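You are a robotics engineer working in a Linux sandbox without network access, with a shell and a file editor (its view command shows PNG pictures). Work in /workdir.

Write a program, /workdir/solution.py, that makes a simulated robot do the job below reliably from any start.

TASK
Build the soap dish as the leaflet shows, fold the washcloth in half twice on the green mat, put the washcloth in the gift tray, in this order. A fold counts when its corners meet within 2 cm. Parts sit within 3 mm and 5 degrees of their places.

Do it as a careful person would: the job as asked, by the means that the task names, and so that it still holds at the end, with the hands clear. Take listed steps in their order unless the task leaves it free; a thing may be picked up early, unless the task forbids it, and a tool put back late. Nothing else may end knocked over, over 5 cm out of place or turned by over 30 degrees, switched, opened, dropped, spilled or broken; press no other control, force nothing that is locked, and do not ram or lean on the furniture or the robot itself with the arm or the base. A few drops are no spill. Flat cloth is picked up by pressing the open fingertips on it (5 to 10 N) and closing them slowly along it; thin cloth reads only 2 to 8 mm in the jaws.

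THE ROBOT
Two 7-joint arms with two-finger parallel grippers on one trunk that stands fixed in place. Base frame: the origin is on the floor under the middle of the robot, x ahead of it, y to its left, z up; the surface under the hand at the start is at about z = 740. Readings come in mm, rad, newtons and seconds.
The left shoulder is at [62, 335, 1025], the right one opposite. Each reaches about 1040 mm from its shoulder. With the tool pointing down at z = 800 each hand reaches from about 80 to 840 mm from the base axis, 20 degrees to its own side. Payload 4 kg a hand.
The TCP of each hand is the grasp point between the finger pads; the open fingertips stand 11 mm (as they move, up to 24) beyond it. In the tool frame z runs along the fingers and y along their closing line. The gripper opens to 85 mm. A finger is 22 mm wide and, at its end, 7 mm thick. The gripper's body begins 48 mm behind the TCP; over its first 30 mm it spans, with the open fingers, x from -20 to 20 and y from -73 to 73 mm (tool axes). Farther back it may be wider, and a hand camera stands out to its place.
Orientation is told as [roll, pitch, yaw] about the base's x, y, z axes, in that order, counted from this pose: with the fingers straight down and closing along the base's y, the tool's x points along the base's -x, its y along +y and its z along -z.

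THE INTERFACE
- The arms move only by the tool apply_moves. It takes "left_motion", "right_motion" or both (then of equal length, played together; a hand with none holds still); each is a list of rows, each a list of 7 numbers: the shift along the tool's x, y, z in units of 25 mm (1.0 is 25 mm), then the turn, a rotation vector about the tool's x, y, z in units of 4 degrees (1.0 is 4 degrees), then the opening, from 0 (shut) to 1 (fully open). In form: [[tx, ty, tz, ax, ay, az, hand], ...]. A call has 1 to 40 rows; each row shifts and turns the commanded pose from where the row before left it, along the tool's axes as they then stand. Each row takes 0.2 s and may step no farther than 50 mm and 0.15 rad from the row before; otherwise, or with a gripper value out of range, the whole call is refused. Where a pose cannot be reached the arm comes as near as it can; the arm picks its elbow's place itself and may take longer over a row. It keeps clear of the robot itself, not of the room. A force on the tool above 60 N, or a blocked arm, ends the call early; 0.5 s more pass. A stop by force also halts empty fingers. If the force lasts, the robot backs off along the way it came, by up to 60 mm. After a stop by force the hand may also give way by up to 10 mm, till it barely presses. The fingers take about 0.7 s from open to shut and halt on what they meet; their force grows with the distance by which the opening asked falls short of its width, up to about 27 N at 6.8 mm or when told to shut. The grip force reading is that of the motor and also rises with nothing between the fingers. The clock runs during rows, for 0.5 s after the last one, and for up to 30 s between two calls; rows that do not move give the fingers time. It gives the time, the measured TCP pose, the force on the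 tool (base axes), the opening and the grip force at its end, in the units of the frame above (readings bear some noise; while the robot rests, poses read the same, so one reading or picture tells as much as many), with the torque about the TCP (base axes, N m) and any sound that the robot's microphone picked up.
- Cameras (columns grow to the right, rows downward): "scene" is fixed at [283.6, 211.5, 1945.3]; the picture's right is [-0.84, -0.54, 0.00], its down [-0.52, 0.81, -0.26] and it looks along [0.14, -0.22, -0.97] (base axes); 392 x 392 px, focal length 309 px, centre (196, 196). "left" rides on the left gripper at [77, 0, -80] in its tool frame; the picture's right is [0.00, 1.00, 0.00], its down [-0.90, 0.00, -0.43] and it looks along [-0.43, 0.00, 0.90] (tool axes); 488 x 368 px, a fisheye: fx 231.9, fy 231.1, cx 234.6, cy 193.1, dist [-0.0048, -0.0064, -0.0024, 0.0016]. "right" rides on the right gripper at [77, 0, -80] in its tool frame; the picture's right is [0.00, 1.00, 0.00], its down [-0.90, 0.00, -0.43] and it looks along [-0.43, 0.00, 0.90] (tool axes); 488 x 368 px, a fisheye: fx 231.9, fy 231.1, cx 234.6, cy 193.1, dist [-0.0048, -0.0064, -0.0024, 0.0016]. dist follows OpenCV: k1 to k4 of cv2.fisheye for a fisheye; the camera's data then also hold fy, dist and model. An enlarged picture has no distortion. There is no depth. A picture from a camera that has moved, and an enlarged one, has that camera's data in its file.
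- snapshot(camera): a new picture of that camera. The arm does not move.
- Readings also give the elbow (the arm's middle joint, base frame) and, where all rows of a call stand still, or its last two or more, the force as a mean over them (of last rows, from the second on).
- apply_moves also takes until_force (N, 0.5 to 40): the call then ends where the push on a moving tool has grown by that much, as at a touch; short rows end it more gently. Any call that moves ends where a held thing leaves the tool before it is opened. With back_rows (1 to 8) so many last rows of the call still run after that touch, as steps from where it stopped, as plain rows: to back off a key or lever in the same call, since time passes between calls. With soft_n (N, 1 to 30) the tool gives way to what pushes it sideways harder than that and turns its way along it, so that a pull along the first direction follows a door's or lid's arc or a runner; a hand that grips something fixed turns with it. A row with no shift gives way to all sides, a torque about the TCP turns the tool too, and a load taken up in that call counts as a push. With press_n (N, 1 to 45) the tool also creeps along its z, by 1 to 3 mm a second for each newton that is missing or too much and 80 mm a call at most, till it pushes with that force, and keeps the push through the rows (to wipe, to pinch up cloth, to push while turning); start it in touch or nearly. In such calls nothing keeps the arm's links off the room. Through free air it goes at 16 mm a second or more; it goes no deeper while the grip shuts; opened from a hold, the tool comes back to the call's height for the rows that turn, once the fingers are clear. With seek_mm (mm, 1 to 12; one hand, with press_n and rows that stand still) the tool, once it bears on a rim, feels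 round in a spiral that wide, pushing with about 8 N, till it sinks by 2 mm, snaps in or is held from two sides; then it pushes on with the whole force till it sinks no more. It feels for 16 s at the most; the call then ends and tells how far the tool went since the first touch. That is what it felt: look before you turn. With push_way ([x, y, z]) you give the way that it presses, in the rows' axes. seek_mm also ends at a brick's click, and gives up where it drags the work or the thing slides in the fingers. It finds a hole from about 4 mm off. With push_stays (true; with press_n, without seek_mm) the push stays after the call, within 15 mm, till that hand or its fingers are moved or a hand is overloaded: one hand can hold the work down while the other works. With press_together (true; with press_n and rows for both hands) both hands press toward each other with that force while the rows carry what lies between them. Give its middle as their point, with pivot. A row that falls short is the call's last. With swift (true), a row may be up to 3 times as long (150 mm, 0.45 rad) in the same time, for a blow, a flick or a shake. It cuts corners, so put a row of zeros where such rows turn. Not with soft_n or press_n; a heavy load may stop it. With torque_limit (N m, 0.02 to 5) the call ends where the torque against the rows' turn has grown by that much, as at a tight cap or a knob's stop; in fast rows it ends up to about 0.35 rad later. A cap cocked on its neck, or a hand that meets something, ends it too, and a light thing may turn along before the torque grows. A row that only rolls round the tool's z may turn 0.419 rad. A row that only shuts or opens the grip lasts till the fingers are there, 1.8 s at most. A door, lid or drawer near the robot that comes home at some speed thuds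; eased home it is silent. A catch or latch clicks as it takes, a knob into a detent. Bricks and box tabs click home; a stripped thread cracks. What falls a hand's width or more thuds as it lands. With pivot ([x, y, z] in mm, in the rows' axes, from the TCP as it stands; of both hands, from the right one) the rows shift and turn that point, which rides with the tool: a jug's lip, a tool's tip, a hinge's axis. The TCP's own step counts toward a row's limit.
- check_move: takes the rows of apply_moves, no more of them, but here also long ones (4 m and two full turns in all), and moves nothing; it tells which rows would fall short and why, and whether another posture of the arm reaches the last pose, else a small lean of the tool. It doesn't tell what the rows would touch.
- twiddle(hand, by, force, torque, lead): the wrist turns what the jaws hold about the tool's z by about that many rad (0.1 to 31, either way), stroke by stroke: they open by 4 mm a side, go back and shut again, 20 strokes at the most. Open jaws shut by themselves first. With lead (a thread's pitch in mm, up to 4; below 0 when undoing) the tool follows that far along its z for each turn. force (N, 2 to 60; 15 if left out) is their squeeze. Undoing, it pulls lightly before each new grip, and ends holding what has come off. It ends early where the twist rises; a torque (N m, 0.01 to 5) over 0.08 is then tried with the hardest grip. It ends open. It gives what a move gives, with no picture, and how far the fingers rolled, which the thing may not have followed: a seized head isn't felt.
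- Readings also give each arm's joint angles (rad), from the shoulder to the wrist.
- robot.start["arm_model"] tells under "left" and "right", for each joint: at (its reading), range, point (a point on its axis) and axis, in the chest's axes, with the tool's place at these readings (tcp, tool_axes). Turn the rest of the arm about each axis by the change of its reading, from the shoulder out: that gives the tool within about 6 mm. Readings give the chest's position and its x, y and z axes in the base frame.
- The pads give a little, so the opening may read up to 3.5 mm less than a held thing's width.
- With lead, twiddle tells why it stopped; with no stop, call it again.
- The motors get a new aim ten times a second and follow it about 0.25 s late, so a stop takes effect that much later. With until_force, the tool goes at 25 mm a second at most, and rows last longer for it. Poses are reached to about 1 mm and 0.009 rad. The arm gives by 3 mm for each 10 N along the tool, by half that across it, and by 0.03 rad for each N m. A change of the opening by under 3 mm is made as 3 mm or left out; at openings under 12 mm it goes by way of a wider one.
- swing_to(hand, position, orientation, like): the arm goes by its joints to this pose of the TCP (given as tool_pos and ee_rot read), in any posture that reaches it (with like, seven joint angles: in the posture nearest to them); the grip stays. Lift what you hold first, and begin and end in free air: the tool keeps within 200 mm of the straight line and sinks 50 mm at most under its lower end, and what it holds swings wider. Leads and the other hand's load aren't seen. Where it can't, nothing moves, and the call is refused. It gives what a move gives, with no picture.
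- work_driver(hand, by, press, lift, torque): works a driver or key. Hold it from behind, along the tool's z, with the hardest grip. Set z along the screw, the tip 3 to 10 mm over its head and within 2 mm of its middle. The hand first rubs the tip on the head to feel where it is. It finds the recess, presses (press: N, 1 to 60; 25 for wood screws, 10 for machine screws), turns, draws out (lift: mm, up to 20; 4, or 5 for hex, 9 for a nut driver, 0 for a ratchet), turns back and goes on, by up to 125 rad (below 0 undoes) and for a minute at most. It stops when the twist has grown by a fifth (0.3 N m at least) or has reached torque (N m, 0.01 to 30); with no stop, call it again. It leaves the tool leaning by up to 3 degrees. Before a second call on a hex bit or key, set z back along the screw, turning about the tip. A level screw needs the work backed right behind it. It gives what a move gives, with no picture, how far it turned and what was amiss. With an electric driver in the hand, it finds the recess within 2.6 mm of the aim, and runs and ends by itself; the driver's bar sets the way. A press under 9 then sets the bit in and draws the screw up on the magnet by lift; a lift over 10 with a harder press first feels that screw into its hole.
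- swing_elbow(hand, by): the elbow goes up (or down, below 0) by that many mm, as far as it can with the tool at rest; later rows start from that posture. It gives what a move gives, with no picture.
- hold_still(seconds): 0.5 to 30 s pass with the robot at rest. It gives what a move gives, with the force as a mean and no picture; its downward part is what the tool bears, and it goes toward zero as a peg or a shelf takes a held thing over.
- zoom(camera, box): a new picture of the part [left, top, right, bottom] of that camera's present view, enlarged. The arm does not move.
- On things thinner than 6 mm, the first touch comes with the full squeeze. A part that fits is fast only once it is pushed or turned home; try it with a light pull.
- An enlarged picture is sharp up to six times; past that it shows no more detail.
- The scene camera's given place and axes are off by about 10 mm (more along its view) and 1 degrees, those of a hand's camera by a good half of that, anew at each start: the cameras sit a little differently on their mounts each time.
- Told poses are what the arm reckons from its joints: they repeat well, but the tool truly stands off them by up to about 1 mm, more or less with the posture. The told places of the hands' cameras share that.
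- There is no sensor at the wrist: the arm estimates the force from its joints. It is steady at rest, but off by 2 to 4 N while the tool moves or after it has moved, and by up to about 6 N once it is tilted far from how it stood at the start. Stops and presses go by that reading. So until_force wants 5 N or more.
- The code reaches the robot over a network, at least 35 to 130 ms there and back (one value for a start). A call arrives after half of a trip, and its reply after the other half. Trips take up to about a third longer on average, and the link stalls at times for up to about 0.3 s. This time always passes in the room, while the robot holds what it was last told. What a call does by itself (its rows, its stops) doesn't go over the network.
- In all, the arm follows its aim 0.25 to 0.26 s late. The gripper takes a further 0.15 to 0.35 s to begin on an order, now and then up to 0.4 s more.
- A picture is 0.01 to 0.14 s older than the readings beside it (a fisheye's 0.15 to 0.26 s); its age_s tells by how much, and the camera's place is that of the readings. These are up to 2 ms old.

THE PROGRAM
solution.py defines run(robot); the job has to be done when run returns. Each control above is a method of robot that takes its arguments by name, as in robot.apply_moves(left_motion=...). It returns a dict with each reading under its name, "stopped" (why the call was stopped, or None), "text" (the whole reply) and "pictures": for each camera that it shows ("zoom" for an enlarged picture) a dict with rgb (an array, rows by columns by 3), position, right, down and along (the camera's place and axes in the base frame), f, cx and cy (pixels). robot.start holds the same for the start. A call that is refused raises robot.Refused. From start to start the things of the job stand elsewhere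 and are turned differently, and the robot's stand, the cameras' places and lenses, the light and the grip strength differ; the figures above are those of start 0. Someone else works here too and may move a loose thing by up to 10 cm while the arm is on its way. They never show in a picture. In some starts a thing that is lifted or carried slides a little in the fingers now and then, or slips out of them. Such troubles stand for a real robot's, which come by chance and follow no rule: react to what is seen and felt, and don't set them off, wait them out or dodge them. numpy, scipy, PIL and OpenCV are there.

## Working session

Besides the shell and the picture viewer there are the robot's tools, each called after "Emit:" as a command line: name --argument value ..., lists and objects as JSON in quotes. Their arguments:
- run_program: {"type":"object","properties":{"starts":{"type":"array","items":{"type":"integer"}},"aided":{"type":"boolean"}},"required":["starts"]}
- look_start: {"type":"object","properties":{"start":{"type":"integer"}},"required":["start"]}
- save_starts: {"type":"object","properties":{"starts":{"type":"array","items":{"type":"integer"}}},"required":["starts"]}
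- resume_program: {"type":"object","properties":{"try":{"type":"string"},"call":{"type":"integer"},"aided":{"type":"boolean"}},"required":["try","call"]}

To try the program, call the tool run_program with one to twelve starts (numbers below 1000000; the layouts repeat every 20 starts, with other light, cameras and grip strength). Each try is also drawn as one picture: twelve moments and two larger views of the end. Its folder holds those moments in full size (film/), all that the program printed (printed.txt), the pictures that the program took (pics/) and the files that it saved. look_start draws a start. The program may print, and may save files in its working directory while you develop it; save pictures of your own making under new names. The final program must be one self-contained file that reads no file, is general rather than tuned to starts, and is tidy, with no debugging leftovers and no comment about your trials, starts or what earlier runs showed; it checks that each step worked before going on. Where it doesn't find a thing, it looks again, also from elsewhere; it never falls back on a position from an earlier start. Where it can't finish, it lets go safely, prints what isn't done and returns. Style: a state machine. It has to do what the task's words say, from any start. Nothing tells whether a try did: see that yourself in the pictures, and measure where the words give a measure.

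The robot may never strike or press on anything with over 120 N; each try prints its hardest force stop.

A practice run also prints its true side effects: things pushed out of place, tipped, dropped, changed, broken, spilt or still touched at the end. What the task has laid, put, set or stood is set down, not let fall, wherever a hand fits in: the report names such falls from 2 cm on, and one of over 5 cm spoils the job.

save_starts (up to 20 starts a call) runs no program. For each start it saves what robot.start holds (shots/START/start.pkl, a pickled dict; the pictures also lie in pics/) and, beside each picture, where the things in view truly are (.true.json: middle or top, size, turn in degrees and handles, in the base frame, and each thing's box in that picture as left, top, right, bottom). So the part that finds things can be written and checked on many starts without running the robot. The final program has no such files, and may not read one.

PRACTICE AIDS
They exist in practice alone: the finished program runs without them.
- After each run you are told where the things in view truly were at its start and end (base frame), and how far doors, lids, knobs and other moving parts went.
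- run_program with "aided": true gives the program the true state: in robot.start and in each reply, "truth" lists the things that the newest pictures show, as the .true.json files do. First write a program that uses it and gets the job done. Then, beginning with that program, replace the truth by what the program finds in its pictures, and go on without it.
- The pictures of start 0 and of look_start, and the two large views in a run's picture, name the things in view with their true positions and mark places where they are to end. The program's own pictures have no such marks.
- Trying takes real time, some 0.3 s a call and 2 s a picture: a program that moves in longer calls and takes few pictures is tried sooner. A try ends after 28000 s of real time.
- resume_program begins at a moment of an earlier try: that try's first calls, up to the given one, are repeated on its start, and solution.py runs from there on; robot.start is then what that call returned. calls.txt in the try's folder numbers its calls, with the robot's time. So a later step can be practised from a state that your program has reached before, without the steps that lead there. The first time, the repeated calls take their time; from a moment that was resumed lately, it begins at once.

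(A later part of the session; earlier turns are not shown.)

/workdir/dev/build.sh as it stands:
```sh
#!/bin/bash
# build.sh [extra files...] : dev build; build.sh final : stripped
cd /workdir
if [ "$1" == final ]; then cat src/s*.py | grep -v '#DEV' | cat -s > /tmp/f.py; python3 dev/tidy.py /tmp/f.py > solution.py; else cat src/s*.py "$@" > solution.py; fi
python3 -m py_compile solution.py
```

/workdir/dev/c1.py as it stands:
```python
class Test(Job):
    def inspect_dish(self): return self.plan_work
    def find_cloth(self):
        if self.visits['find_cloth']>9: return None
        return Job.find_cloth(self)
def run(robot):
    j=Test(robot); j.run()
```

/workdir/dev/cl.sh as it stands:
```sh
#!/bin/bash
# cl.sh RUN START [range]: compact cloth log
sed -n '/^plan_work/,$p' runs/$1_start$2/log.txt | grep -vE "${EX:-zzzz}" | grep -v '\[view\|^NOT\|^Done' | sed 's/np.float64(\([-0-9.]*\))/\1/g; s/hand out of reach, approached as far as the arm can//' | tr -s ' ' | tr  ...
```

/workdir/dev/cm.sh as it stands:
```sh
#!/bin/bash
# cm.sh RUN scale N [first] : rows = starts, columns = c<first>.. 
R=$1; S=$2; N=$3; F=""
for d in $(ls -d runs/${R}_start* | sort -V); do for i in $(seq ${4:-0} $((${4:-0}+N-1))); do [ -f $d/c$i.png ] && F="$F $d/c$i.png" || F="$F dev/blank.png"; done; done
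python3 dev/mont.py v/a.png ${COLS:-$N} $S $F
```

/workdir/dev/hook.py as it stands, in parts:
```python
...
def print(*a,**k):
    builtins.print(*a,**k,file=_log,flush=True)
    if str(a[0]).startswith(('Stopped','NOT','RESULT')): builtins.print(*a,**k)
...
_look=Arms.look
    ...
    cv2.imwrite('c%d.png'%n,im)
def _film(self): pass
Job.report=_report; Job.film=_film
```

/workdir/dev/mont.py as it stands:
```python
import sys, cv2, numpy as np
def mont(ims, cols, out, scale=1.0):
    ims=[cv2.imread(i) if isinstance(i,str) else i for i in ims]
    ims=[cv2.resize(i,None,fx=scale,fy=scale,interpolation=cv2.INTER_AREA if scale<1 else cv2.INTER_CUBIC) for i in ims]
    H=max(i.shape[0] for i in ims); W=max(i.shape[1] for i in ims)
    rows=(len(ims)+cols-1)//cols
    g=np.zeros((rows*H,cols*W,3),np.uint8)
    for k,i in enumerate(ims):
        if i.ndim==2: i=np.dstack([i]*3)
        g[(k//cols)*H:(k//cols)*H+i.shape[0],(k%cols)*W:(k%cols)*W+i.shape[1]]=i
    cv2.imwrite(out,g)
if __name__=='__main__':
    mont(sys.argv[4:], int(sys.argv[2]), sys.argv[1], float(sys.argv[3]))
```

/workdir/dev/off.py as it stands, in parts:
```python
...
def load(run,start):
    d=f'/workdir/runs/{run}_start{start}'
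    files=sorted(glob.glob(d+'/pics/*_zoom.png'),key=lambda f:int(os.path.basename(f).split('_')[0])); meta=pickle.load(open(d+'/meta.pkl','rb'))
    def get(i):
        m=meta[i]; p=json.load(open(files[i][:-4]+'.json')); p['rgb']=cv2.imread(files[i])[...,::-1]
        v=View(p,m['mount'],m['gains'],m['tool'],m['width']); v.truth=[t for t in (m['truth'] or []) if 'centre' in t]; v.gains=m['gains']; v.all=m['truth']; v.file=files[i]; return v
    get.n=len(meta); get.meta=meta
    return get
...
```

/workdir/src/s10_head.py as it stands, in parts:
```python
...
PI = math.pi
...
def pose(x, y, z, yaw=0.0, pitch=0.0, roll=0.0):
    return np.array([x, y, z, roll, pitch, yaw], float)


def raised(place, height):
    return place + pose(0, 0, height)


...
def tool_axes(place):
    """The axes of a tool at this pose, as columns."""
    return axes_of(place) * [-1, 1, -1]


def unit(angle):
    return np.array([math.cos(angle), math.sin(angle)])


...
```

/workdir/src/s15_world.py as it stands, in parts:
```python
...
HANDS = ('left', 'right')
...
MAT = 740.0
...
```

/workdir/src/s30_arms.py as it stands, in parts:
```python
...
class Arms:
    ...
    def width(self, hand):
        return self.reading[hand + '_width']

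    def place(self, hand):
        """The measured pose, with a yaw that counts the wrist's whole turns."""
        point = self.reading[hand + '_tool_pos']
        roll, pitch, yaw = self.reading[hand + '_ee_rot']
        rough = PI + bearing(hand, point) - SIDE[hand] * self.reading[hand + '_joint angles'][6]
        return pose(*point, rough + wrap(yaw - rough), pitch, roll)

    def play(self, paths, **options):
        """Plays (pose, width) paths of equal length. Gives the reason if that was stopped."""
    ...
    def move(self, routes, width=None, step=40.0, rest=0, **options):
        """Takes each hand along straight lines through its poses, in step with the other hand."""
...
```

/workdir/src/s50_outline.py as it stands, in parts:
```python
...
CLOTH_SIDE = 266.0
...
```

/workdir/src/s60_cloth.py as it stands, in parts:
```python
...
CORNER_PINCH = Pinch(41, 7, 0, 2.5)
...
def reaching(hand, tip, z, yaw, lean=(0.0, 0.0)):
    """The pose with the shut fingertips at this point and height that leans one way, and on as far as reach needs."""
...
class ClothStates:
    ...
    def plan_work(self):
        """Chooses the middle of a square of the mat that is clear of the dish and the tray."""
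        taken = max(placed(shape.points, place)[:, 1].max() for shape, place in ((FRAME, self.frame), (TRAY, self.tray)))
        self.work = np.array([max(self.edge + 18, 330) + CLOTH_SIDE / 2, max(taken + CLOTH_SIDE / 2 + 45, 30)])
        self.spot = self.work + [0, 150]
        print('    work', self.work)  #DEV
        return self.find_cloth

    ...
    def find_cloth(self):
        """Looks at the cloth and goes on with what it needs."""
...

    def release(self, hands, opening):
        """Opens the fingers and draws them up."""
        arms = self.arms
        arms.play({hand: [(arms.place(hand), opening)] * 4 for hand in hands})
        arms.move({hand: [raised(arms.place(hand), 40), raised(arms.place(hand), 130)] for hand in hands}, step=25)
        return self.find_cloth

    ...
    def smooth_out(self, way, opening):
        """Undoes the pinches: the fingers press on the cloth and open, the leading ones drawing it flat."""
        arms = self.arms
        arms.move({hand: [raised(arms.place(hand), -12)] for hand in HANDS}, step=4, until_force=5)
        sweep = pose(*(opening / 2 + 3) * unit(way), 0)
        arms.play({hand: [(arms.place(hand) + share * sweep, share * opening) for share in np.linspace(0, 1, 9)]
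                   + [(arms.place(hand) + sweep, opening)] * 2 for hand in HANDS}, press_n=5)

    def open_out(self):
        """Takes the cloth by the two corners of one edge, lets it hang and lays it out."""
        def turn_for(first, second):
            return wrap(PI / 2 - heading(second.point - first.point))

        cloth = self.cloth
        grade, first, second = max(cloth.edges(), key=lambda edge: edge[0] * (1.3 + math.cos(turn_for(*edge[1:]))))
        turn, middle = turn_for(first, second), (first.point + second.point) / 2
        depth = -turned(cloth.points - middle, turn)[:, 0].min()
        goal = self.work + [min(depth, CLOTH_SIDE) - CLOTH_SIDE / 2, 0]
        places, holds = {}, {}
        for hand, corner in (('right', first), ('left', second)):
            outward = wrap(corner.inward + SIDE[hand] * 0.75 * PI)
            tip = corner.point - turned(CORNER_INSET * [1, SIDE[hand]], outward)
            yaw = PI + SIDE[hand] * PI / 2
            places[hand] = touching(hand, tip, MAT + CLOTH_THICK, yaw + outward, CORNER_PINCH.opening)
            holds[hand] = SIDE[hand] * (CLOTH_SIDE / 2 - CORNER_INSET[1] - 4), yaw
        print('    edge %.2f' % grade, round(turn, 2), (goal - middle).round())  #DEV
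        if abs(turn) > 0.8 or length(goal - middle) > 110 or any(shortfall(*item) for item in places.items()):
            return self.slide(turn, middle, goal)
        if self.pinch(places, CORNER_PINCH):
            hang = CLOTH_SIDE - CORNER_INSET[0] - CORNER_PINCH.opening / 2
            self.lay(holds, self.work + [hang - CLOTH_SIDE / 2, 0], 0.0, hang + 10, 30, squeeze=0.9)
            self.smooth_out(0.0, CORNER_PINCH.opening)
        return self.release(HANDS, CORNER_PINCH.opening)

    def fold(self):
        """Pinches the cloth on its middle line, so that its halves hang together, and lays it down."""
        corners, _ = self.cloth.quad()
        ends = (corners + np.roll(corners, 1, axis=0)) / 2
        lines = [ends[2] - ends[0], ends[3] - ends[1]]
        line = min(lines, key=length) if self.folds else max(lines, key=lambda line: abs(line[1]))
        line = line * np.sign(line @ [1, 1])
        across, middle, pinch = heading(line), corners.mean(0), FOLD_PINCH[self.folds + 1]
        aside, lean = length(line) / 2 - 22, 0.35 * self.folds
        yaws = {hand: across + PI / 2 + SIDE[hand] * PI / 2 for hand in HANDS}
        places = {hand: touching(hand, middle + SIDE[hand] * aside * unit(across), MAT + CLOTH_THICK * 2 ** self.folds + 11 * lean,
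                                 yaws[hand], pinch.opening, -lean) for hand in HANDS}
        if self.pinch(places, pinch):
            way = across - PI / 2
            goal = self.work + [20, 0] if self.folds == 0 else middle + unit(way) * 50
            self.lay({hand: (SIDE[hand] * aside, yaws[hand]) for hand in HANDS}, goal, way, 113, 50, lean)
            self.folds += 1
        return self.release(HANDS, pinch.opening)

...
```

```bash
cd /workdir; for s in 0 1 2 4 10; do EX='hover|agrees|touch' dev/cl.sh 019 $s 2,8; done;  dev/cm.sh 019 0.5 8 1
```

```text
F 35.2| cloth 0 [558. 270.] area 0.429 [174. 181. 133. 214.] 27.6| TRUE open 0.44 sides [108 113 243 111]|open_out 38.4| edge 0.77 -1.27 [ -38. -283.]
F 49.0| cloth 0 [491. 57.] area 0.565 [198. 211. 137. 267.] 23.3| TRUE open 0.56 sides [122 144 265 116]|open_out 52.2| edge 1.00 -0.11 [ 13. -36.]| pinch [(0.8 7.2 4.3) (0.9 7.5 4.3)]| lifted [4.3 4.3]| hanging [4.3 4.3]| laid [4.3 4.3]
F 82.6| cloth 0 [518. 29.] area 0.986 [274. 271. 244. 265.] 16.9| TRUE open 0.95 sides [265 265 260 212]|open_out 86.4| edge 0.84 0.12 [14. 9.]| pinch [(2.3 7.0 7.3) (1.0 6.8 4.3)]| lifted [5.9 4.3]| hanging [5.9 4.3]| laid [5.9 4.3]
F 121.1| cloth 0 [510. 27.] area 0.878 [237. 272. 231. 256.] 11.5| TRUE open 0.86 sides [267 214 254 214]|open_out 124.9| edge 0.98 -0.05 [ 0. -7.]| pinch [(3.8 6.8 6.3) (2.2 7.0 6.9)]| lifted [5.0 4.3]| hanging [5.0 4.3]| laid [5.0 4.3]
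F 161.3| cloth 0 [527. 26.] area 0.864 [206. 270. 248. 264.] 14.8| TRUE open 0.83 sides [267 179 257 230]|open_out 165.1| edge 0.60 -0.11 [-5. -8.]| pinch [(2.3 6.9 6.3) (1.4 7.9 8.9)]| lifted [4.3 8.9]| hanging [4.3 8.9]| laid [4.3 8.9]
F 200.8| cloth 0 [533. 35.] area 0.804 [192. 268. 236. 260.] 13.9| TRUE open 0.78 sides [268 168 254 211]|open_out 204.6| edge 0.46 0.02 [-18. 1.]| pinch [(1.5 7.2 7.9) (4.0 6.6 7.9)]| lifted [7.6 7.6]| hanging [7.6 7.6]| laid [7.6 7.6]
F 239.7| cloth 0 [539. 36.] area 0.759 [191. 267. 216. 258.] 13.7| TRUE open 0.73 sides [267 164 253 193]|open_out 243.4| edge 0.16 0.08 [-39. 2.]| pinch [(3.5 6.8 8.2) (3.1 7.0 7.9)]| lifted [7.9 7.9]| hanging [7.9 7.6]| laid [7.9 7.6]

F 37.2| cloth 0 [473. 245.] area 0.435 [183. 141. 148. 238.] 41.3| TRUE open 0.44 sides [107 113 240 114]|open_out 40.4| edge 0.75 -1.41 [ -7. -254.]
F 51.3| cloth 0 [419. 56.] area 0.562 [195. 212. 145. 259.] 19.8| TRUE open 0.56 sides [128 145 261 92]|open_out 54.7| edge 0.90 -0.29 [ 22. -40.]| pinch [(0.8 7.2 6.0) (1.3 7.1 4.7)]| lifted [4.4 4.4]| hanging [4.4 4.4]| laid [4.4 4.4]
F 89.7| cloth 0 [469. 33.] area 0.833 [243. 269. 201. 260.] 10.9| TRUE open 0.82 sides [261 203 254 138]|open_out 93.6| edge 0.78 0.1 [-17. 10.]| pinch [(1.2 6.9 9.1) (1.2 6.5 4.7)]| lifted [8.8 4.7]| hanging [8.3 4.4]| laid [8.3 4.7]
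F 124.3| cloth 0 [459. 27.] area 0.866 [240. 265. 222. 262.] 8.5| TRUE open 0.86 sides [268 211 252 188]|open_out 128.2| edge 0.71 -0.09 [-7. -4.]| pinch [(4.0 7.0 7.3) (4.1 7.4 8.3)]| lifted [6.8 6.5]| hanging [6.8 6.0]| laid [6.8 4.4]
F 160.2| cloth 0 [473. 29.] area 0.832 [207. 263. 235. 266.] 8.7| TRUE open 0.82 sides [266 183 258 198]|open_out 164.0| edge 0.88 -0.11 [-24. -6.]| pinch [(4.1 7.2 8.1) (2.7 6.6 7.3)]| lifted [7.3 6.5]| hanging [7.3 6.5]| laid [7.5 6.5]
F 200.3| cloth 0 [475. 40.] area 0.744 [176. 268. 217. 262.] 18.2| TRUE open 0.73 sides [267 166 249 193]|open_out 204.1| edge 0.80 0.02 [-35. 4.]| pinch [(1.0 7.2 8.8) (3.2 8.5 9.6)]| lifted [8.3 8.8]| hanging [8.3 8.8]| laid [8.3 8.8]
F 234.9| cloth 0 [489. 40.] area 0.691 [164. 264. 206. 259.] 22.1| TRUE open 0.67 sides [267 145 224 188]|open_out 238.8| edge 0.74 0.0 [-52. -1.]| !! stopped in row 5 (left hand): the held thing left the tool; the commanded pose is now the measured one| pinch [(4.6 3.7 19.2) (1.8 2.9 21.3)]| lifted [9.1 11.2]| hanging [9.1 10.9]| laid [9.1 10.9]

F 35.9| cloth 0 [637. 127.] area 0.420 [178. 162. 157. 191.] 26.3| TRUE open 0.41 sides [106 114 217 109]|open_out 39.2| edge 0.59 -1.01 [-121. -143.]
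F 49.7| cloth 0 [505. 46.] area 0.566 [192. 200. 152. 269.] 27.6| TRUE open 0.56 sides [87 175 261 116]|open_out 52.4| edge 0.88 0.13 [ -7. -10.]| pinch [(1.2 6.8 4.4) (1.2 6.3 6.0)]| lifted [4.4 5.6]| hanging [4.4 5.6]| laid [4.4 5.6]
F 87.7| cloth 0 [516. 28.] area 0.953 [269. 267. 239. 264.] 16.9| TRUE open 0.94 sides [247 235 259 207]|open_out 91.5| edge 0.82 0.15 [13. 14.]| pinch [(2.6 7.6 8.0) (1.1 6.6 4.4)]| lifted [6.4 4.4]| hanging [6.0 4.4]| laid [6.0 4.4]
F 127.2| cloth 0 [517. 25.] area 0.881 [247. 269. 219. 262.] 20.9| TRUE open 0.87 sides [267 244 247 174]|open_out 131.0| edge 0.94 -0.03 [-2. -6.]| pinch [(3.9 6.7 8.8) (1.3 6.4 6.4)]| lifted [8.0 4.0]| hanging [8.0 4.0]| laid [8.0 4.0]
F 165.8| cloth 0 [533. 10.] area 0.871 [262. 271. 203. 254.] 23.0| TRUE open 0.85 sides [266 262 236 169]|open_out 169.7| edge 0.51 -0.04 [-6. 7.]| pinch [(2.7 7.0 8.8) (2.0 6.5 6.0)]| lifted [7.6 6.0]| hanging [7.6 6.0]| laid [7.6 6.0]
F 207.8| cloth 0 [523. 21.] area 0.820 [248. 265. 189. 263.] 24.2| TRUE open 0.79 sides [264 245 233 165]|open_out 211.6| edge 0.86 -0.03 [-3. -2.]| pinch [(3.8 6.9 7.6) (1.9 6.4 7.6)]| lifted [6.8 7.2]| hanging [6.8 7.2]| laid [6.8 7.2]
F 247.3| cloth 0 [539. 25.] area 0.786 [250. 270. 171. 258.] 29.3| TRUE open 0.77 sides [266 251 216 174]|open_out 251.1| edge 0.54 -1.63 [ 110. -111.]

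F 36.1| cloth 0 [640. 353.] area 0.371 [227. 82. 136. 253.] 47.4| TRUE open 0.37 sides [125 100 225 92]|open_out 39.4| edge 0.60 -0.7 [ -93. -206.]
F 49.4| cloth 0 [544. 182.] area 0.450 [199. 174. 136. 216.] 29.9| TRUE open 0.44 sides [139 132 240 83]|open_out 51.7| edge 0.75 0.07 [ 7. -10.]| pinch [(3.1 7.2 0.0) (0.9 6.0 4.4)]| lifted [0.0 4.4]
F 75.7| cloth 0 [552. 184.] area 0.493 [205. 198. 136. 223.] 30.6| TRUE open 0.49 sides [151 147 252 85]|open_out 80.3| edge 0.85 0.0 [ 7. -14.]| pinch [(3.0 7.4 0.0) (1.1 6.7 4.4)]| lifted [0.0 4.4]
F 98.4| cloth 0 [560. 185.] area 0.517 [212. 210. 132. 228.] 31.0| TRUE open 0.52 sides [155 161 256 87]|open_out 102.8| edge 0.82 -0.05 [ 4. -18.]| pinch [(2.8 7.1 4.4) (1.2 6.9 6.0)]| lifted [4.0 4.4]| hanging [4.0 4.4]| laid [4.4 4.4]
F 136.5| cloth 0 [569. 174.] area 0.927 [278. 269. 217. 259.] 16.5| TRUE open 0.92 sides [262 267 258 184]|open_out 141.2| edge 0.95 0.12 [15. 10.]| pinch [(2.9 7.1 7.2) (1.1 7.6 4.4)]| lifted [7.2 4.4]| hanging [6.8 4.4]| laid [6.8 4.4]
F 176.8| cloth 0 [570. 165.] area 0.893 [252. 270. 224. 258.] 12.9| TRUE open 0.87 sides [266 261 246 207]|open_out 181.5| edge 0.89 -0.04 [-3. -1.]| pinch [(1.2 7.4 6.8) (2.4 7.3 7.5)]| lifted [6.8 6.0]| hanging [6.4 4.4]| laid [6.4 4.4]
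F 216.1| cloth 0 [566. 160.] area 0.827 [234. 267. 215. 251.] 13.9| TRUE open 0.81 sides [267 219 241 179]|open_out 220.8| edge 0.57 -1.71 [ 142. -116.]

F 36.1| cloth 0 [716. 220.] area 0.382 [205. 106. 133. 248.] 35.8| TRUE open 0.4 sides [122 103 233 87]|open_out 39.6| edge 0.71 -0.64 [-125. -213.]
F 49.9| cloth 0 [589. 27.] area 0.438 [195. 134. 140. 244.] 35.3| TRUE open 0.44 sides [139 108 238 82]|open_out 52.1| edge 0.78 -0.02 [-1. 0.]| pinch [(1.2 7.6 4.9) (1.1 6.5 4.5)]| lifted [4.5 4.5]| hanging [4.5 4.5]| laid [4.5 4.5]
F 85.0| cloth 0 [613. 24.] area 0.977 [273. 272. 245. 260.] 21.3| TRUE open 0.97 sides [267 267 253 209]|open_out 89.2| edge 0.85 0.12 [17. 13.]| pinch [(2.2 7.1 7.7) (1.1 6.6 4.5)]| lifted [7.7 4.5]| hanging [7.3 4.5]| laid [7.3 4.5]
F 130.4| cloth 0 [620. 21.] area 0.882 [243. 270. 225. 261.] 19.0| TRUE open 0.87 sides [268 213 232 173]|open_out 134.6| edge 0.99 -0.02 [-1. -1.]| pinch [(3.0 7.1 6.6) (2.9 7.2 5.9)]| lifted [5.9 4.5]| hanging [5.9 4.5]| laid [5.9 4.5]
F 169.7| cloth 0 [629. 23.] area 0.774 [210. 271. 199. 262.] 9.2| TRUE open 0.75 sides [269 163 230 172]|open_out 173.8| edge 0.17 0.02 [-30. -3.]| pinch [(5.1 7.4 7.3) (3.4 7.1 8.0)]| lifted [5.9 7.7]| hanging [5.9 7.7]| laid [5.9 7.7]
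F 207.5| cloth 0 [649. 22.] area 0.742 [210. 269. 174. 273.] 16.9| TRUE open 0.72 sides [268 158 258 99]|open_out 211.7| edge 0.92 3.13 [141. 14.]
F 229.3| cloth 0 [596. 24.] area 0.692 [162. 254. 220. 253.] 31.5| TRUE open 0.69 sides [239 195 253 94]|open_out 231.2| edge 0.71 0.51 [31. 54.]| pinch [(1.1 7.4 4.5) (0.9 6.6 4.5)]| lifted [4.5 3.8]| hanging [4.5 3.8]| laid [4.5 3.8]
```

View /workdir/v/a.png

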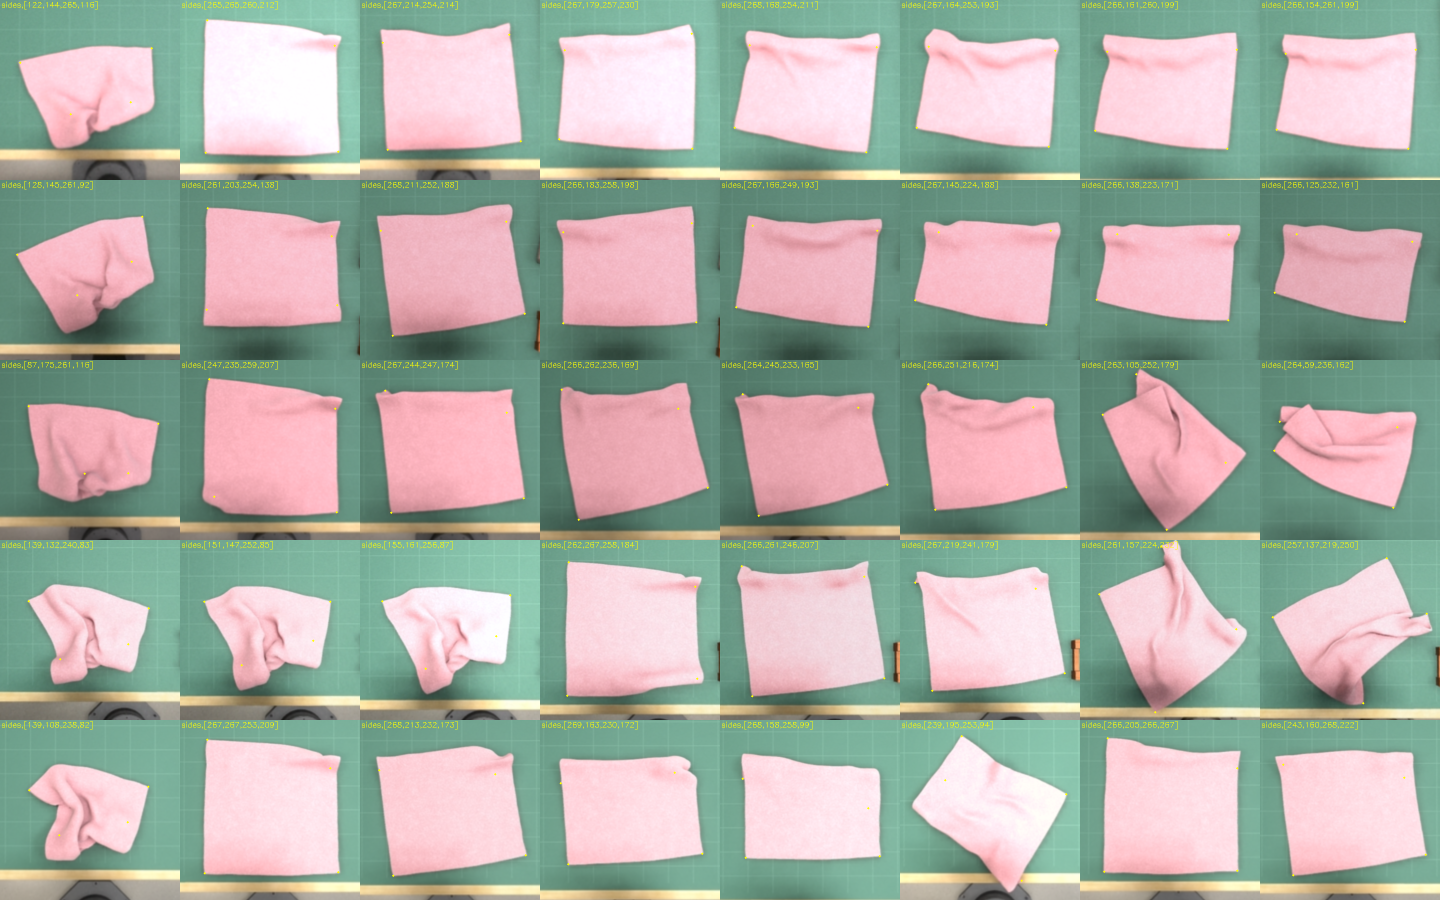

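```bash
cd /workdir; sed -n '30,62p' runs/019_start0/calls.txt | tr '\n' '|'; cat >> dev/hook.py <<'E'

_frames=[]
def _snap(arms,hands=HANDS):
    for h in hands:
        p=arms.place(h); tip=p[:3]+tool_axes(p)[:,2]*28
        v=_look(arms,h,tip,55); _frames.append((h,cv2.resize(v.rgb[...,::-1].clip(0,255).astype(np.uint8),(200,200),interpolation=cv2.INTER_AREA)))
    rows=[[f for k,f in _frames if k==h] for h in HANDS]; n=max(map(len,rows))
    cv2.imwrite('snap.png',np.vstack([np.hstack(r+[np.zeros((200,200,3),np.uint8)]*(n-len(r))) for r in rows]))
def _resume(robot,src,cls=None):
    j=(cls or Job)(robot); meta=pickle.load(open('/workdir/runs/'+src+'/meta.pkl','rb'))
    for m in meta: j.arms.mount[m['hand']]=m['mount']; j.arms.gains[m['hand']]=m['gains']
    T={t['name']:t for m in meta[::-1] for t in m['truth'] or [] if 'centre' in t}
    for k,n in (('frame','soap dish frame'),('tray','gift tray')): setattr(j,k,pose(*T[n]['centre'][:2],MAT,math.radians(T[n]['yaw'])))
    j.edge=[t for m in meta for t in m['truth'] or [] if t['name']=='green mat'][0]['top'][0]-363
    for h in HANDS:
        if j.arms.width(h)<30: j.arms.asked[h]=0
    j.plan_work(); j.spot=j.work; print('plan_work'); return j
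E
cat > dev/c2.py <<'E'
def run(robot):
    j=_resume(robot,'019_start0'); a=j.arms; _snap(a)
    P=lambda h,x,z: pose(x,a.place(h)[1],MAT+24+z,a.place(h)[5])
    x0=a.place('left')[0]; xe=j.work[0]+80
    a.move({h:[P(h,x0+30,215),P(h,xe-30,60),P(h,xe,35)] for h in HANDS},step=20); _snap(a)
    a.move({'left':[P('left',xe,25)],'right':[P('right',xe-14,5)]},step=5); _snap(a)
    for w in (15,30,50,70):
        a.move({'left':[P('left',xe+w/2,25)],'right':[P('right',xe-14+w/2,5)]},width=w,step=5,rest=2); _snap(a)
    j.release(HANDS,70); j.find_cloth()
E
dev/build.sh dev/hook.py dev/c2.py
```

```text
30 57.0 s zoom|31 57.1 s zoom|32 58.3 s apply_moves|33 59.9 s apply_moves|34 61.5 s apply_moves|35 65.9 s apply_moves|36 67.2 s apply_moves|37 70.8 s apply_moves|38 75.2 s apply_moves|39 76.5 s apply_moves|40 79.3 s apply_moves|41 80.7 s apply_moves|42 82.6 s apply_moves|43 86.4 s apply_moves|44 86.5 s zoom|45 91.0 s apply_moves|46 91.0 s zoom|47 91.1 s zoom|48 92.3 s apply_moves|49 93.9 s apply_moves|50 95.4 s apply_moves|51 104.3 s apply_moves|52 105.7 s apply_moves|53 109.5 s apply_moves|54 113.9 s apply_moves|55 115.2 s apply_moves|56 117.9 s apply_moves|57 119.3 s apply_moves|58 121.1 s apply_moves|59 124.9 s apply_moves|60 125.0 s zoom|61 129.2 s apply_moves|62 129.3 s zoom|
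```

Emit:
resume_program --try "019_start0" --call 37 --aided true

```text
start 0: the program ran to its end; ended at 93 s after 27 calls; force stops 0; side effects: none; picture: runs/020_start0/film.png
truly, at the start (base frame, mm): soap dish frame middle [432.0, -258.0, 748.0], turned -102.0 degrees; wooden slat middle [583.0, -214.0, 754.0], turned -177.0 degrees; wooden slat middle [585.0, -252.0, 754.0], turned -177.0 degrees; wooden slat middle [587.0, -290.0, 754.0], turned -177.0 degrees; wooden slat middle [589.0, -328.0, 754.0], turned -177.0 degrees; wooden slat middle [591.0, -366.0, 754.0], turned -177.0 degrees; wooden slat middle [592.0, -404.0, 754.0], turned -177.0 degrees; violet soap bar middle [681.0, -305.0, 757.0], turned -87.0 degrees; washcloth middle [547.0, 248.0, 758.0], its own corners [[599.0, 202.0, 743.0], [500.0, 245.0, 743.0], [451.0, 346.0, 752.0], [683.0, 275.0, 745.0]], 44% lying open; green mat top [734.0, -80.0, 740.0], turned 90.0 degrees; gift tray top [634.0, -307.0, 745.0], turned -87.0 degrees; gift tray middle [634.0, -307.0, 752.0], turned -87.0 degrees; wing nut middle [661.0, -650.0, 758.0], turned -180.0 degrees
truly, at the end (base frame, mm): soap dish frame middle [432.0, -258.0, 748.0], turned -102.0 degrees; wooden slat middle [583.0, -214.0, 754.0], turned -177.0 degrees; wooden slat middle [585.0, -252.0, 754.0], turned -177.0 degrees; wooden slat middle [587.0, -290.0, 754.0], turned -177.0 degrees; wooden slat middle [589.0, -328.0, 754.0], turned -177.0 degrees; wooden slat middle [591.0, -366.0, 754.0], turned -177.0 degrees; wooden slat middle [592.0, -404.0, 754.0], turned -177.0 degrees; violet soap bar middle [681.0, -305.0, 757.0], turned -87.0 degrees; washcloth middle [521.0, 25.0, 743.0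], its own corners [[393.0, -108.0, 745.0], [394.0, 156.0, 743.0], [657.0, 156.0, 743.0], [647.0, -105.0, 744.0]], 99% lying open; green mat top [734.0, -80.0, 740.0], turned 90.0 degrees; gift tray top [634.0, -307.0, 745.0], turned -87.0 degrees; gift tray middle [634.0, -307.0, 752.0], turned -87.0 degrees
```

```bash
cd /workdir; d=$(ls -dt runs/* | head -1); echo $d; tail -8 $d/log.txt; python3 -c "
import cv2,numpy as np
a=cv2.imread('$d/snap.png'); b=cv2.resize(cv2.imread('$d/c0.png'),(400,400)); cv2.imwrite('v/a.png',np.hstack([a,b]))"
```

```text
runs/020_start0
    work [522.  30.]
plan_work
      [view 0]
    cloth 0 [521.  25.] area 1.010 [269. 261. 267. 269.] 4.4
    TRUE open 0.99 sides [264, 263, 261, 254]
```

View /workdir/v/a.png

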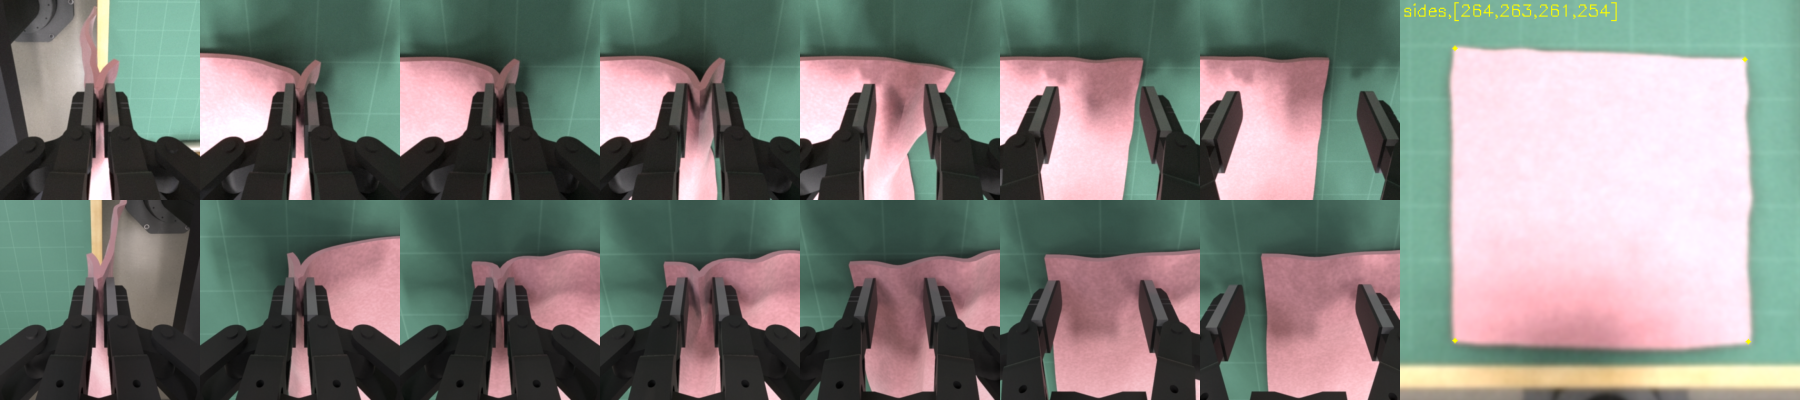

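```bash
cd /workdir
python3 - <<'E'
p='src/s60_cloth.py'; s=open(p).read()
a=s.index("    def release(self"); b=s.index("    def open_out(self):")
s=s[:a]+'''    def release(self, hands, opening, way=None):
        """Opens the fingers and draws them up. Given a way, the hands give room that way to what springs out."""
        arms = self.arms
        shift = pose(0, 0, 0) if way is None else pose(*opening / 2 * unit(way), 0)
        shares = np.r_[np.linspace(0.2, 1, 7), 1, 1]
        arms.play({hand: [(arms.place(hand) + share * shift, share * opening) for share in shares] for hand in hands})
        arms.move({hand: [raised(arms.place(hand), 30), raised(arms.place(hand), 120)] for hand in hands}, step=30)
        return self.find_cloth

    def lay(self, holds, goal, way, hang, height, lean=0.0, squeeze=1.0):
        """Lifts the cloth till it hangs free, and trails it along the mat till the fingertips are this high over
        the goal. holds gives each hand's place to the left of the middle and its yaw; hang is the length that hangs.
        """
        arms, ahead, across = self.arms, unit(way), unit(way + PI / 2)
        start = np.mean([arms.place(hand)[:2] for hand in holds], axis=0)
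        back = goal - ahead * (hang + 80)
        route = [(start + 0.3 * (back - start), 0.45 * hang, squeeze), (start + 0.7 * (back - start), hang + 25, 1),
                 (back, hang + 25, 1), (back + ahead * 90, hang - 20, 1), (goal - ahead * 30, 35, 1), (goal, height, 1)]
        routes = {hand: [reaching(hand, point + across * aside * share, MAT + z, yaw, -across * np.sign(aside) * lean)
                         for point, z, share in route] for hand, (aside, yaw) in holds.items()}
        arms.move({hand: poses[:3] for hand, poses in routes.items()}, step=25)
        print('    hanging', [arms.width(hand) for hand in holds])  #DEV
        self.film()  #DEV
        arms.move({hand: poses[3:] for hand, poses in routes.items()}, step=20)
        print('    laid', [arms.width(hand) for hand in holds])  #DEV
        self.film()  #DEV
        self.spot = goal - ahead * hang / 2

'''+s[b:]
s=s.replace('''            self.lay(holds, self.work + [hang - CLOTH_SIDE / 2, 0], 0.0, hang + 10, 30, squeeze=0.9)
            self.smooth_out(0.0, CORNER_PINCH.opening)
        return self.release(HANDS, CORNER_PINCH.opening)''','''            self.lay(holds, self.work + [hang - CLOTH_SIDE / 2, 0], 0.0, hang + 10, 27, squeeze=0.9)
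        return self.release(HANDS, 70, 0.0)''')
s=s.replace("goal, way, 113, 50, lean)","goal, way, 113, 10 + 10 * self.folds, lean)")
s=s.replace("max(self.edge + 18, 330)","max(self.edge + 18, 350)")
s=s.replace("goal = self.work + [20, 0] if self.folds == 0 else middle + unit(way) * 50","goal = self.work + [40, 0] if self.folds == 0 else middle + unit(way) * 50")
open(p,'w').write(s)
p='dev/hook.py'; s=open(p).read()
s=s.replace("def _film(self): pass","def _film(self): _snap(self.arms)")
open(p,'w').write(s)
E
sed -i 's/>9: return/>7: return/' dev/c1.py; dev/build.sh dev/hook.py dev/c1.py
```

```text
(no output)
```

Emit:
run_program --starts '[0,1,4,10]' --aided true

```text
start 0: the program ran to its end; ended at 220 s after 110 calls; force stops 0; side effects: none; picture: runs/021_start0/film.png
truly, at the start (base frame, mm): soap dish frame middle [432.0, -258.0, 748.0], turned -102.0 degrees; wooden slat middle [583.0, -214.0, 754.0], turned -177.0 degrees; wooden slat middle [585.0, -252.0, 754.0], turned -177.0 degrees; wooden slat middle [587.0, -290.0, 754.0], turned -177.0 degrees; wooden slat middle [589.0, -328.0, 754.0], turned -177.0 degrees; wooden slat middle [591.0, -366.0, 754.0], turned -177.0 degrees; wooden slat middle [592.0, -404.0, 754.0], turned -177.0 degrees; violet soap bar middle [681.0, -305.0, 757.0], turned -87.0 degrees; washcloth middle [547.0, 248.0, 758.0], its own corners [[599.0, 202.0, 743.0], [500.0, 245.0, 743.0], [451.0, 346.0, 752.0], [683.0, 275.0, 745.0]], 44% lying open; green mat top [734.0, -80.0, 740.0], turned 90.0 degrees; gift tray top [634.0, -307.0, 745.0], turned -87.0 degrees; gift tray middle [634.0, -307.0, 752.0], turned -87.0 degrees; wing nut middle [661.0, -650.0, 758.0], turned -180.0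 degrees
truly, at the end (base frame, mm): soap dish frame middle [432.0, -258.0, 748.0], turned -102.0 degrees; wooden slat middle [583.0, -214.0, 754.0], turned -177.0 degrees; wooden slat middle [585.0, -252.0, 754.0], turned -177.0 degrees; wooden slat middle [587.0, -290.0, 754.0], turned -177.0 degrees; wooden slat middle [589.0, -328.0, 754.0], turned -177.0 degrees; wooden slat middle [591.0, -366.0, 754.0], turned -177.0 degrees; wooden slat middle [592.0, -404.0, 754.0], turned -177.0 degrees; violet soap bar middle [681.0, -305.0, 757.0], turned -87.0 degrees; washcloth middle [543.0, 35.0, 746.0], its own corners [[410.0, -92.0, 745.0], [430.0, 173.0, 743.0], [619.0, 163.0, 743.0], [645.0, -94.0, 743.0]], 86% lying open; green mat top [734.0, -80.0, 740.0], turned 90.0 degrees; gift tray top [634.0, -307.0, 745.0], turned -87.0 degrees; gift tray middle [634.0, -307.0, 752.0], turned -87.0 degrees; leaflet middle [915.0, -109.0, 873.0], turned -92.0 degrees
NOT done: build the soap dish
NOT done: fold the washcloth twice
NOT done: put the washcloth in the tray

start 1: the program ran to its end; ended at 228 s after 122 calls; force stops 0; side effects: none; picture: runs/021_start1/film.png
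truly, at the start (base frame, mm): soap dish frame middle [333.0, -227.0, 748.0], turned -94.0 degrees; wooden slat middle [530.0, -197.0, 754.0], turned 168.0 degrees; wooden slat middle [522.0, -235.0, 754.0], turned 168.0 degrees; wooden slat middle [515.0, -272.0, 754.0], turned 168.0 degrees; wooden slat middle [507.0, -309.0, 754.0], turned 168.0 degrees; wooden slat middle [500.0, -346.0, 754.0], turned 168.0 degrees; wooden slat middle [492.0, -384.0, 754.0], turned 168.0 degrees; violet soap bar middle [602.0, -309.0, 757.0], turned -102.0 degrees; washcloth middle [467.0, 223.0, 758.0], its own corners [[523.0, 183.0, 743.0], [420.0, 212.0, 743.0], [359.0, 307.0, 748.0], [596.0, 271.0, 744.0]], 44% lying open; green mat top [634.0, -80.0, 740.0], turned 90.0 degrees; gift tray top [556.0, -300.0, 745.0], turned -102.0 degrees; gift tray middle [556.0, -300.0, 752.0], turned -102.0 degrees; leaflet middle [845.0, -6.0, 873.0], turned -86.0 degrees; wing nut middle [561.0, -650.0, 758.0], turned -180.0 degrees; short wall middle [709.0, -650.0, 773.0], turned -180.0 degrees
truly, at the end (base frame, mm): soap dish frame middle [333.0, -227.0, 748.0], turned -94.0 degrees; wooden slat middle [530.0, -197.0, 754.0], turned 168.0 degrees; wooden slat middle [522.0, -235.0, 754.0], turned 168.0 degrees; wooden slat middle [515.0, -272.0, 754.0], turned 168.0 degrees; wooden slat middle [507.0, -309.0, 754.0], turned 168.0 degrees; wooden slat middle [500.0, -346.0, 754.0], turned 168.0 degrees; wooden slat middle [492.0, -384.0, 754.0], turned 168.0 degrees; violet soap bar middle [602.0, -309.0, 757.0], turned -102.0 degrees; washcloth middle [527.0, 31.0, 750.0], its own corners [[465.0, -119.0, 743.0], [407.0, 140.0, 743.0], [552.0, 175.0, 746.0], [571.0,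 -71.0, 772.0]], 63% lying open; green mat top [634.0, -80.0, 740.0], turned 90.0 degrees; gift tray top [556.0, -300.0, 745.0], turned -102.0 degrees; leaflet middle [845.0, -6.0, 873.0], turned -86.0 degrees; gift tray middle [556.0, -300.0, 752.0], turned -102.0 degrees
NOT done: build the soap dish
NOT done: fold the washcloth twice
NOT done: put the washcloth in the tray

start 4: the program ran to its end; ended at 266 s after 128 calls; force stops 0; side effects: none; picture: runs/021_start4/film.png
truly, at the start (base frame, mm): soap dish frame middle [507.0, -84.0, 748.0], turned -89.0 degrees; wooden slat middle [628.0, -110.0, 754.0], turned -180.0 degrees; wooden slat middle [628.0, -148.0, 754.0], turned -180.0 degrees; wooden slat middle [628.0, -186.0, 754.0], turned -180.0 degrees; wooden slat middle [628.0, -224.0, 754.0], turned -180.0 degrees; wooden slat middle [628.0, -262.0, 754.0], turned -180.0 degrees; wooden slat middle [628.0, -300.0, 754.0], turned -180.0 degrees; violet soap bar middle [721.0, -205.0, 757.0], turned -90.0 degrees; washcloth middle [626.0, 342.0, 759.0], its own corners [[645.0, 274.0, 743.0], [563.0, 369.0, 744.0], [589.0, 466.0, 743.0], [735.0, 295.0, 744.0]], 37% lying open; green mat top [784.0, 20.0, 740.0], turned 90.0 degrees; gift tray top [674.0, -205.0, 745.0], turned -90.0 degrees; gift tray middle [674.0, -205.0, 752.0], turned -90.0 degrees
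truly, at the end (base frame, mm): soap dish frame middle [507.0, -84.0, 748.0], turned -89.0 degrees; wooden slat middle [628.0, -110.0, 754.0], turned -180.0 degrees; wooden slat middle [628.0, -148.0, 754.0], turned -180.0 degrees; wooden slat middle [628.0, -186.0, 754.0], turned -180.0 degrees; wooden slat middle [628.0, -224.0, 754.0], turned -180.0 degrees; wooden slat middle [628.0, -262.0, 754.0], turned -180.0 degrees; wooden slat middle [628.0, -300.0, 754.0], turned -180.0 degrees; violet soap bar middle [721.0, -205.0, 757.0], turned -90.0 degrees; washcloth middle [603.0, 177.0, 746.0], its own corners [[477.0, 49.0, 743.0], [495.0, 316.0, 743.0], [661.0, 309.0, 747.0], [691.0, 49.0, 744.0]], 80% lying open; green mat top [784.0, 20.0, 740.0], turned 90.0 degrees; gift tray top [674.0, -205.0, 745.0], turned -90.0 degrees; leaflet middle [965.0, 3.0, 873.0], turned -93.0 degrees; gift tray middle [674.0, -205.0, 752.0], turned -90.0 degrees
NOT done: build the soap dish
NOT done: fold the washcloth twice
NOT done: put the washcloth in the tray

start 10: the program ran to its end; ended at 156 s after 82 calls; force stops 0; side effects: none; picture: runs/021_start10/film.png
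truly, at the start (base frame, mm): soap dish frame middle [537.0, -375.0, 748.0], turned -96.0 degrees; wooden slat middle [673.0, -272.0, 754.0], turned -175.0 degrees; wooden slat middle [676.0, -309.0, 754.0], turned -175.0 degrees; wooden slat middle [680.0, -347.0, 754.0], turned -175.0 degrees; wooden slat middle [683.0, -385.0, 754.0], turned -175.0 degrees; wooden slat middle [686.0, -423.0, 754.0], turned -175.0 degrees; wooden slat middle [689.0, -461.0, 754.0], turned -175.0 degrees; violet soap bar middle [774.0, -358.0, 757.0], turned -85.0 degrees; washcloth middle [702.0, 209.0, 760.0], its own corners [[723.0, 136.0, 743.0], [650.0, 234.0, 743.0], [668.0, 335.0, 743.0], [809.0, 149.0, 744.0]], 40% lying open; green mat top [834.0, -130.0, 740.0], turned 90.0 degrees; gift tray top [727.0, -362.0, 745.0], turned -85.0 degrees; gift tray middle [727.0, -362.0, 752.0], turned -85.0 degrees
truly, at the end (base frame, mm): soap dish frame middle [537.0, -375.0, 748.0], turned -96.0 degrees; wooden slat middle [673.0, -272.0, 754.0], turned -175.0 degrees; wooden slat middle [676.0, -309.0, 754.0], turned -175.0 degrees; wooden slat middle [680.0, -347.0, 754.0], turned -175.0 degrees; wooden slat middle [683.0, -385.0, 754.0], turned -175.0 degrees; wooden slat middle [686.0, -423.0, 754.0], turned -175.0 degrees; wooden slat middle [689.0, -461.0, 754.0], turned -175.0 degrees; violet soap bar middle [774.0, -358.0, 757.0], turned -85.0 degrees; washcloth middle [601.0, 82.0, 757.0], its own corners [[543.0, -6.0, 750.0], [529.0, 123.0, 746.0], [534.0, 139.0, 743.0], [549.0, -7.0, 743.0]], 29% lying open; green mat top [834.0, -130.0, 740.0], turned 90.0 degrees; gift tray top [727.0, -362.0, 745.0], turned -85.0 degrees
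NOT done: build the soap dish
NOT done: fold the washcloth twice
NOT done: put the washcloth in the tray
```

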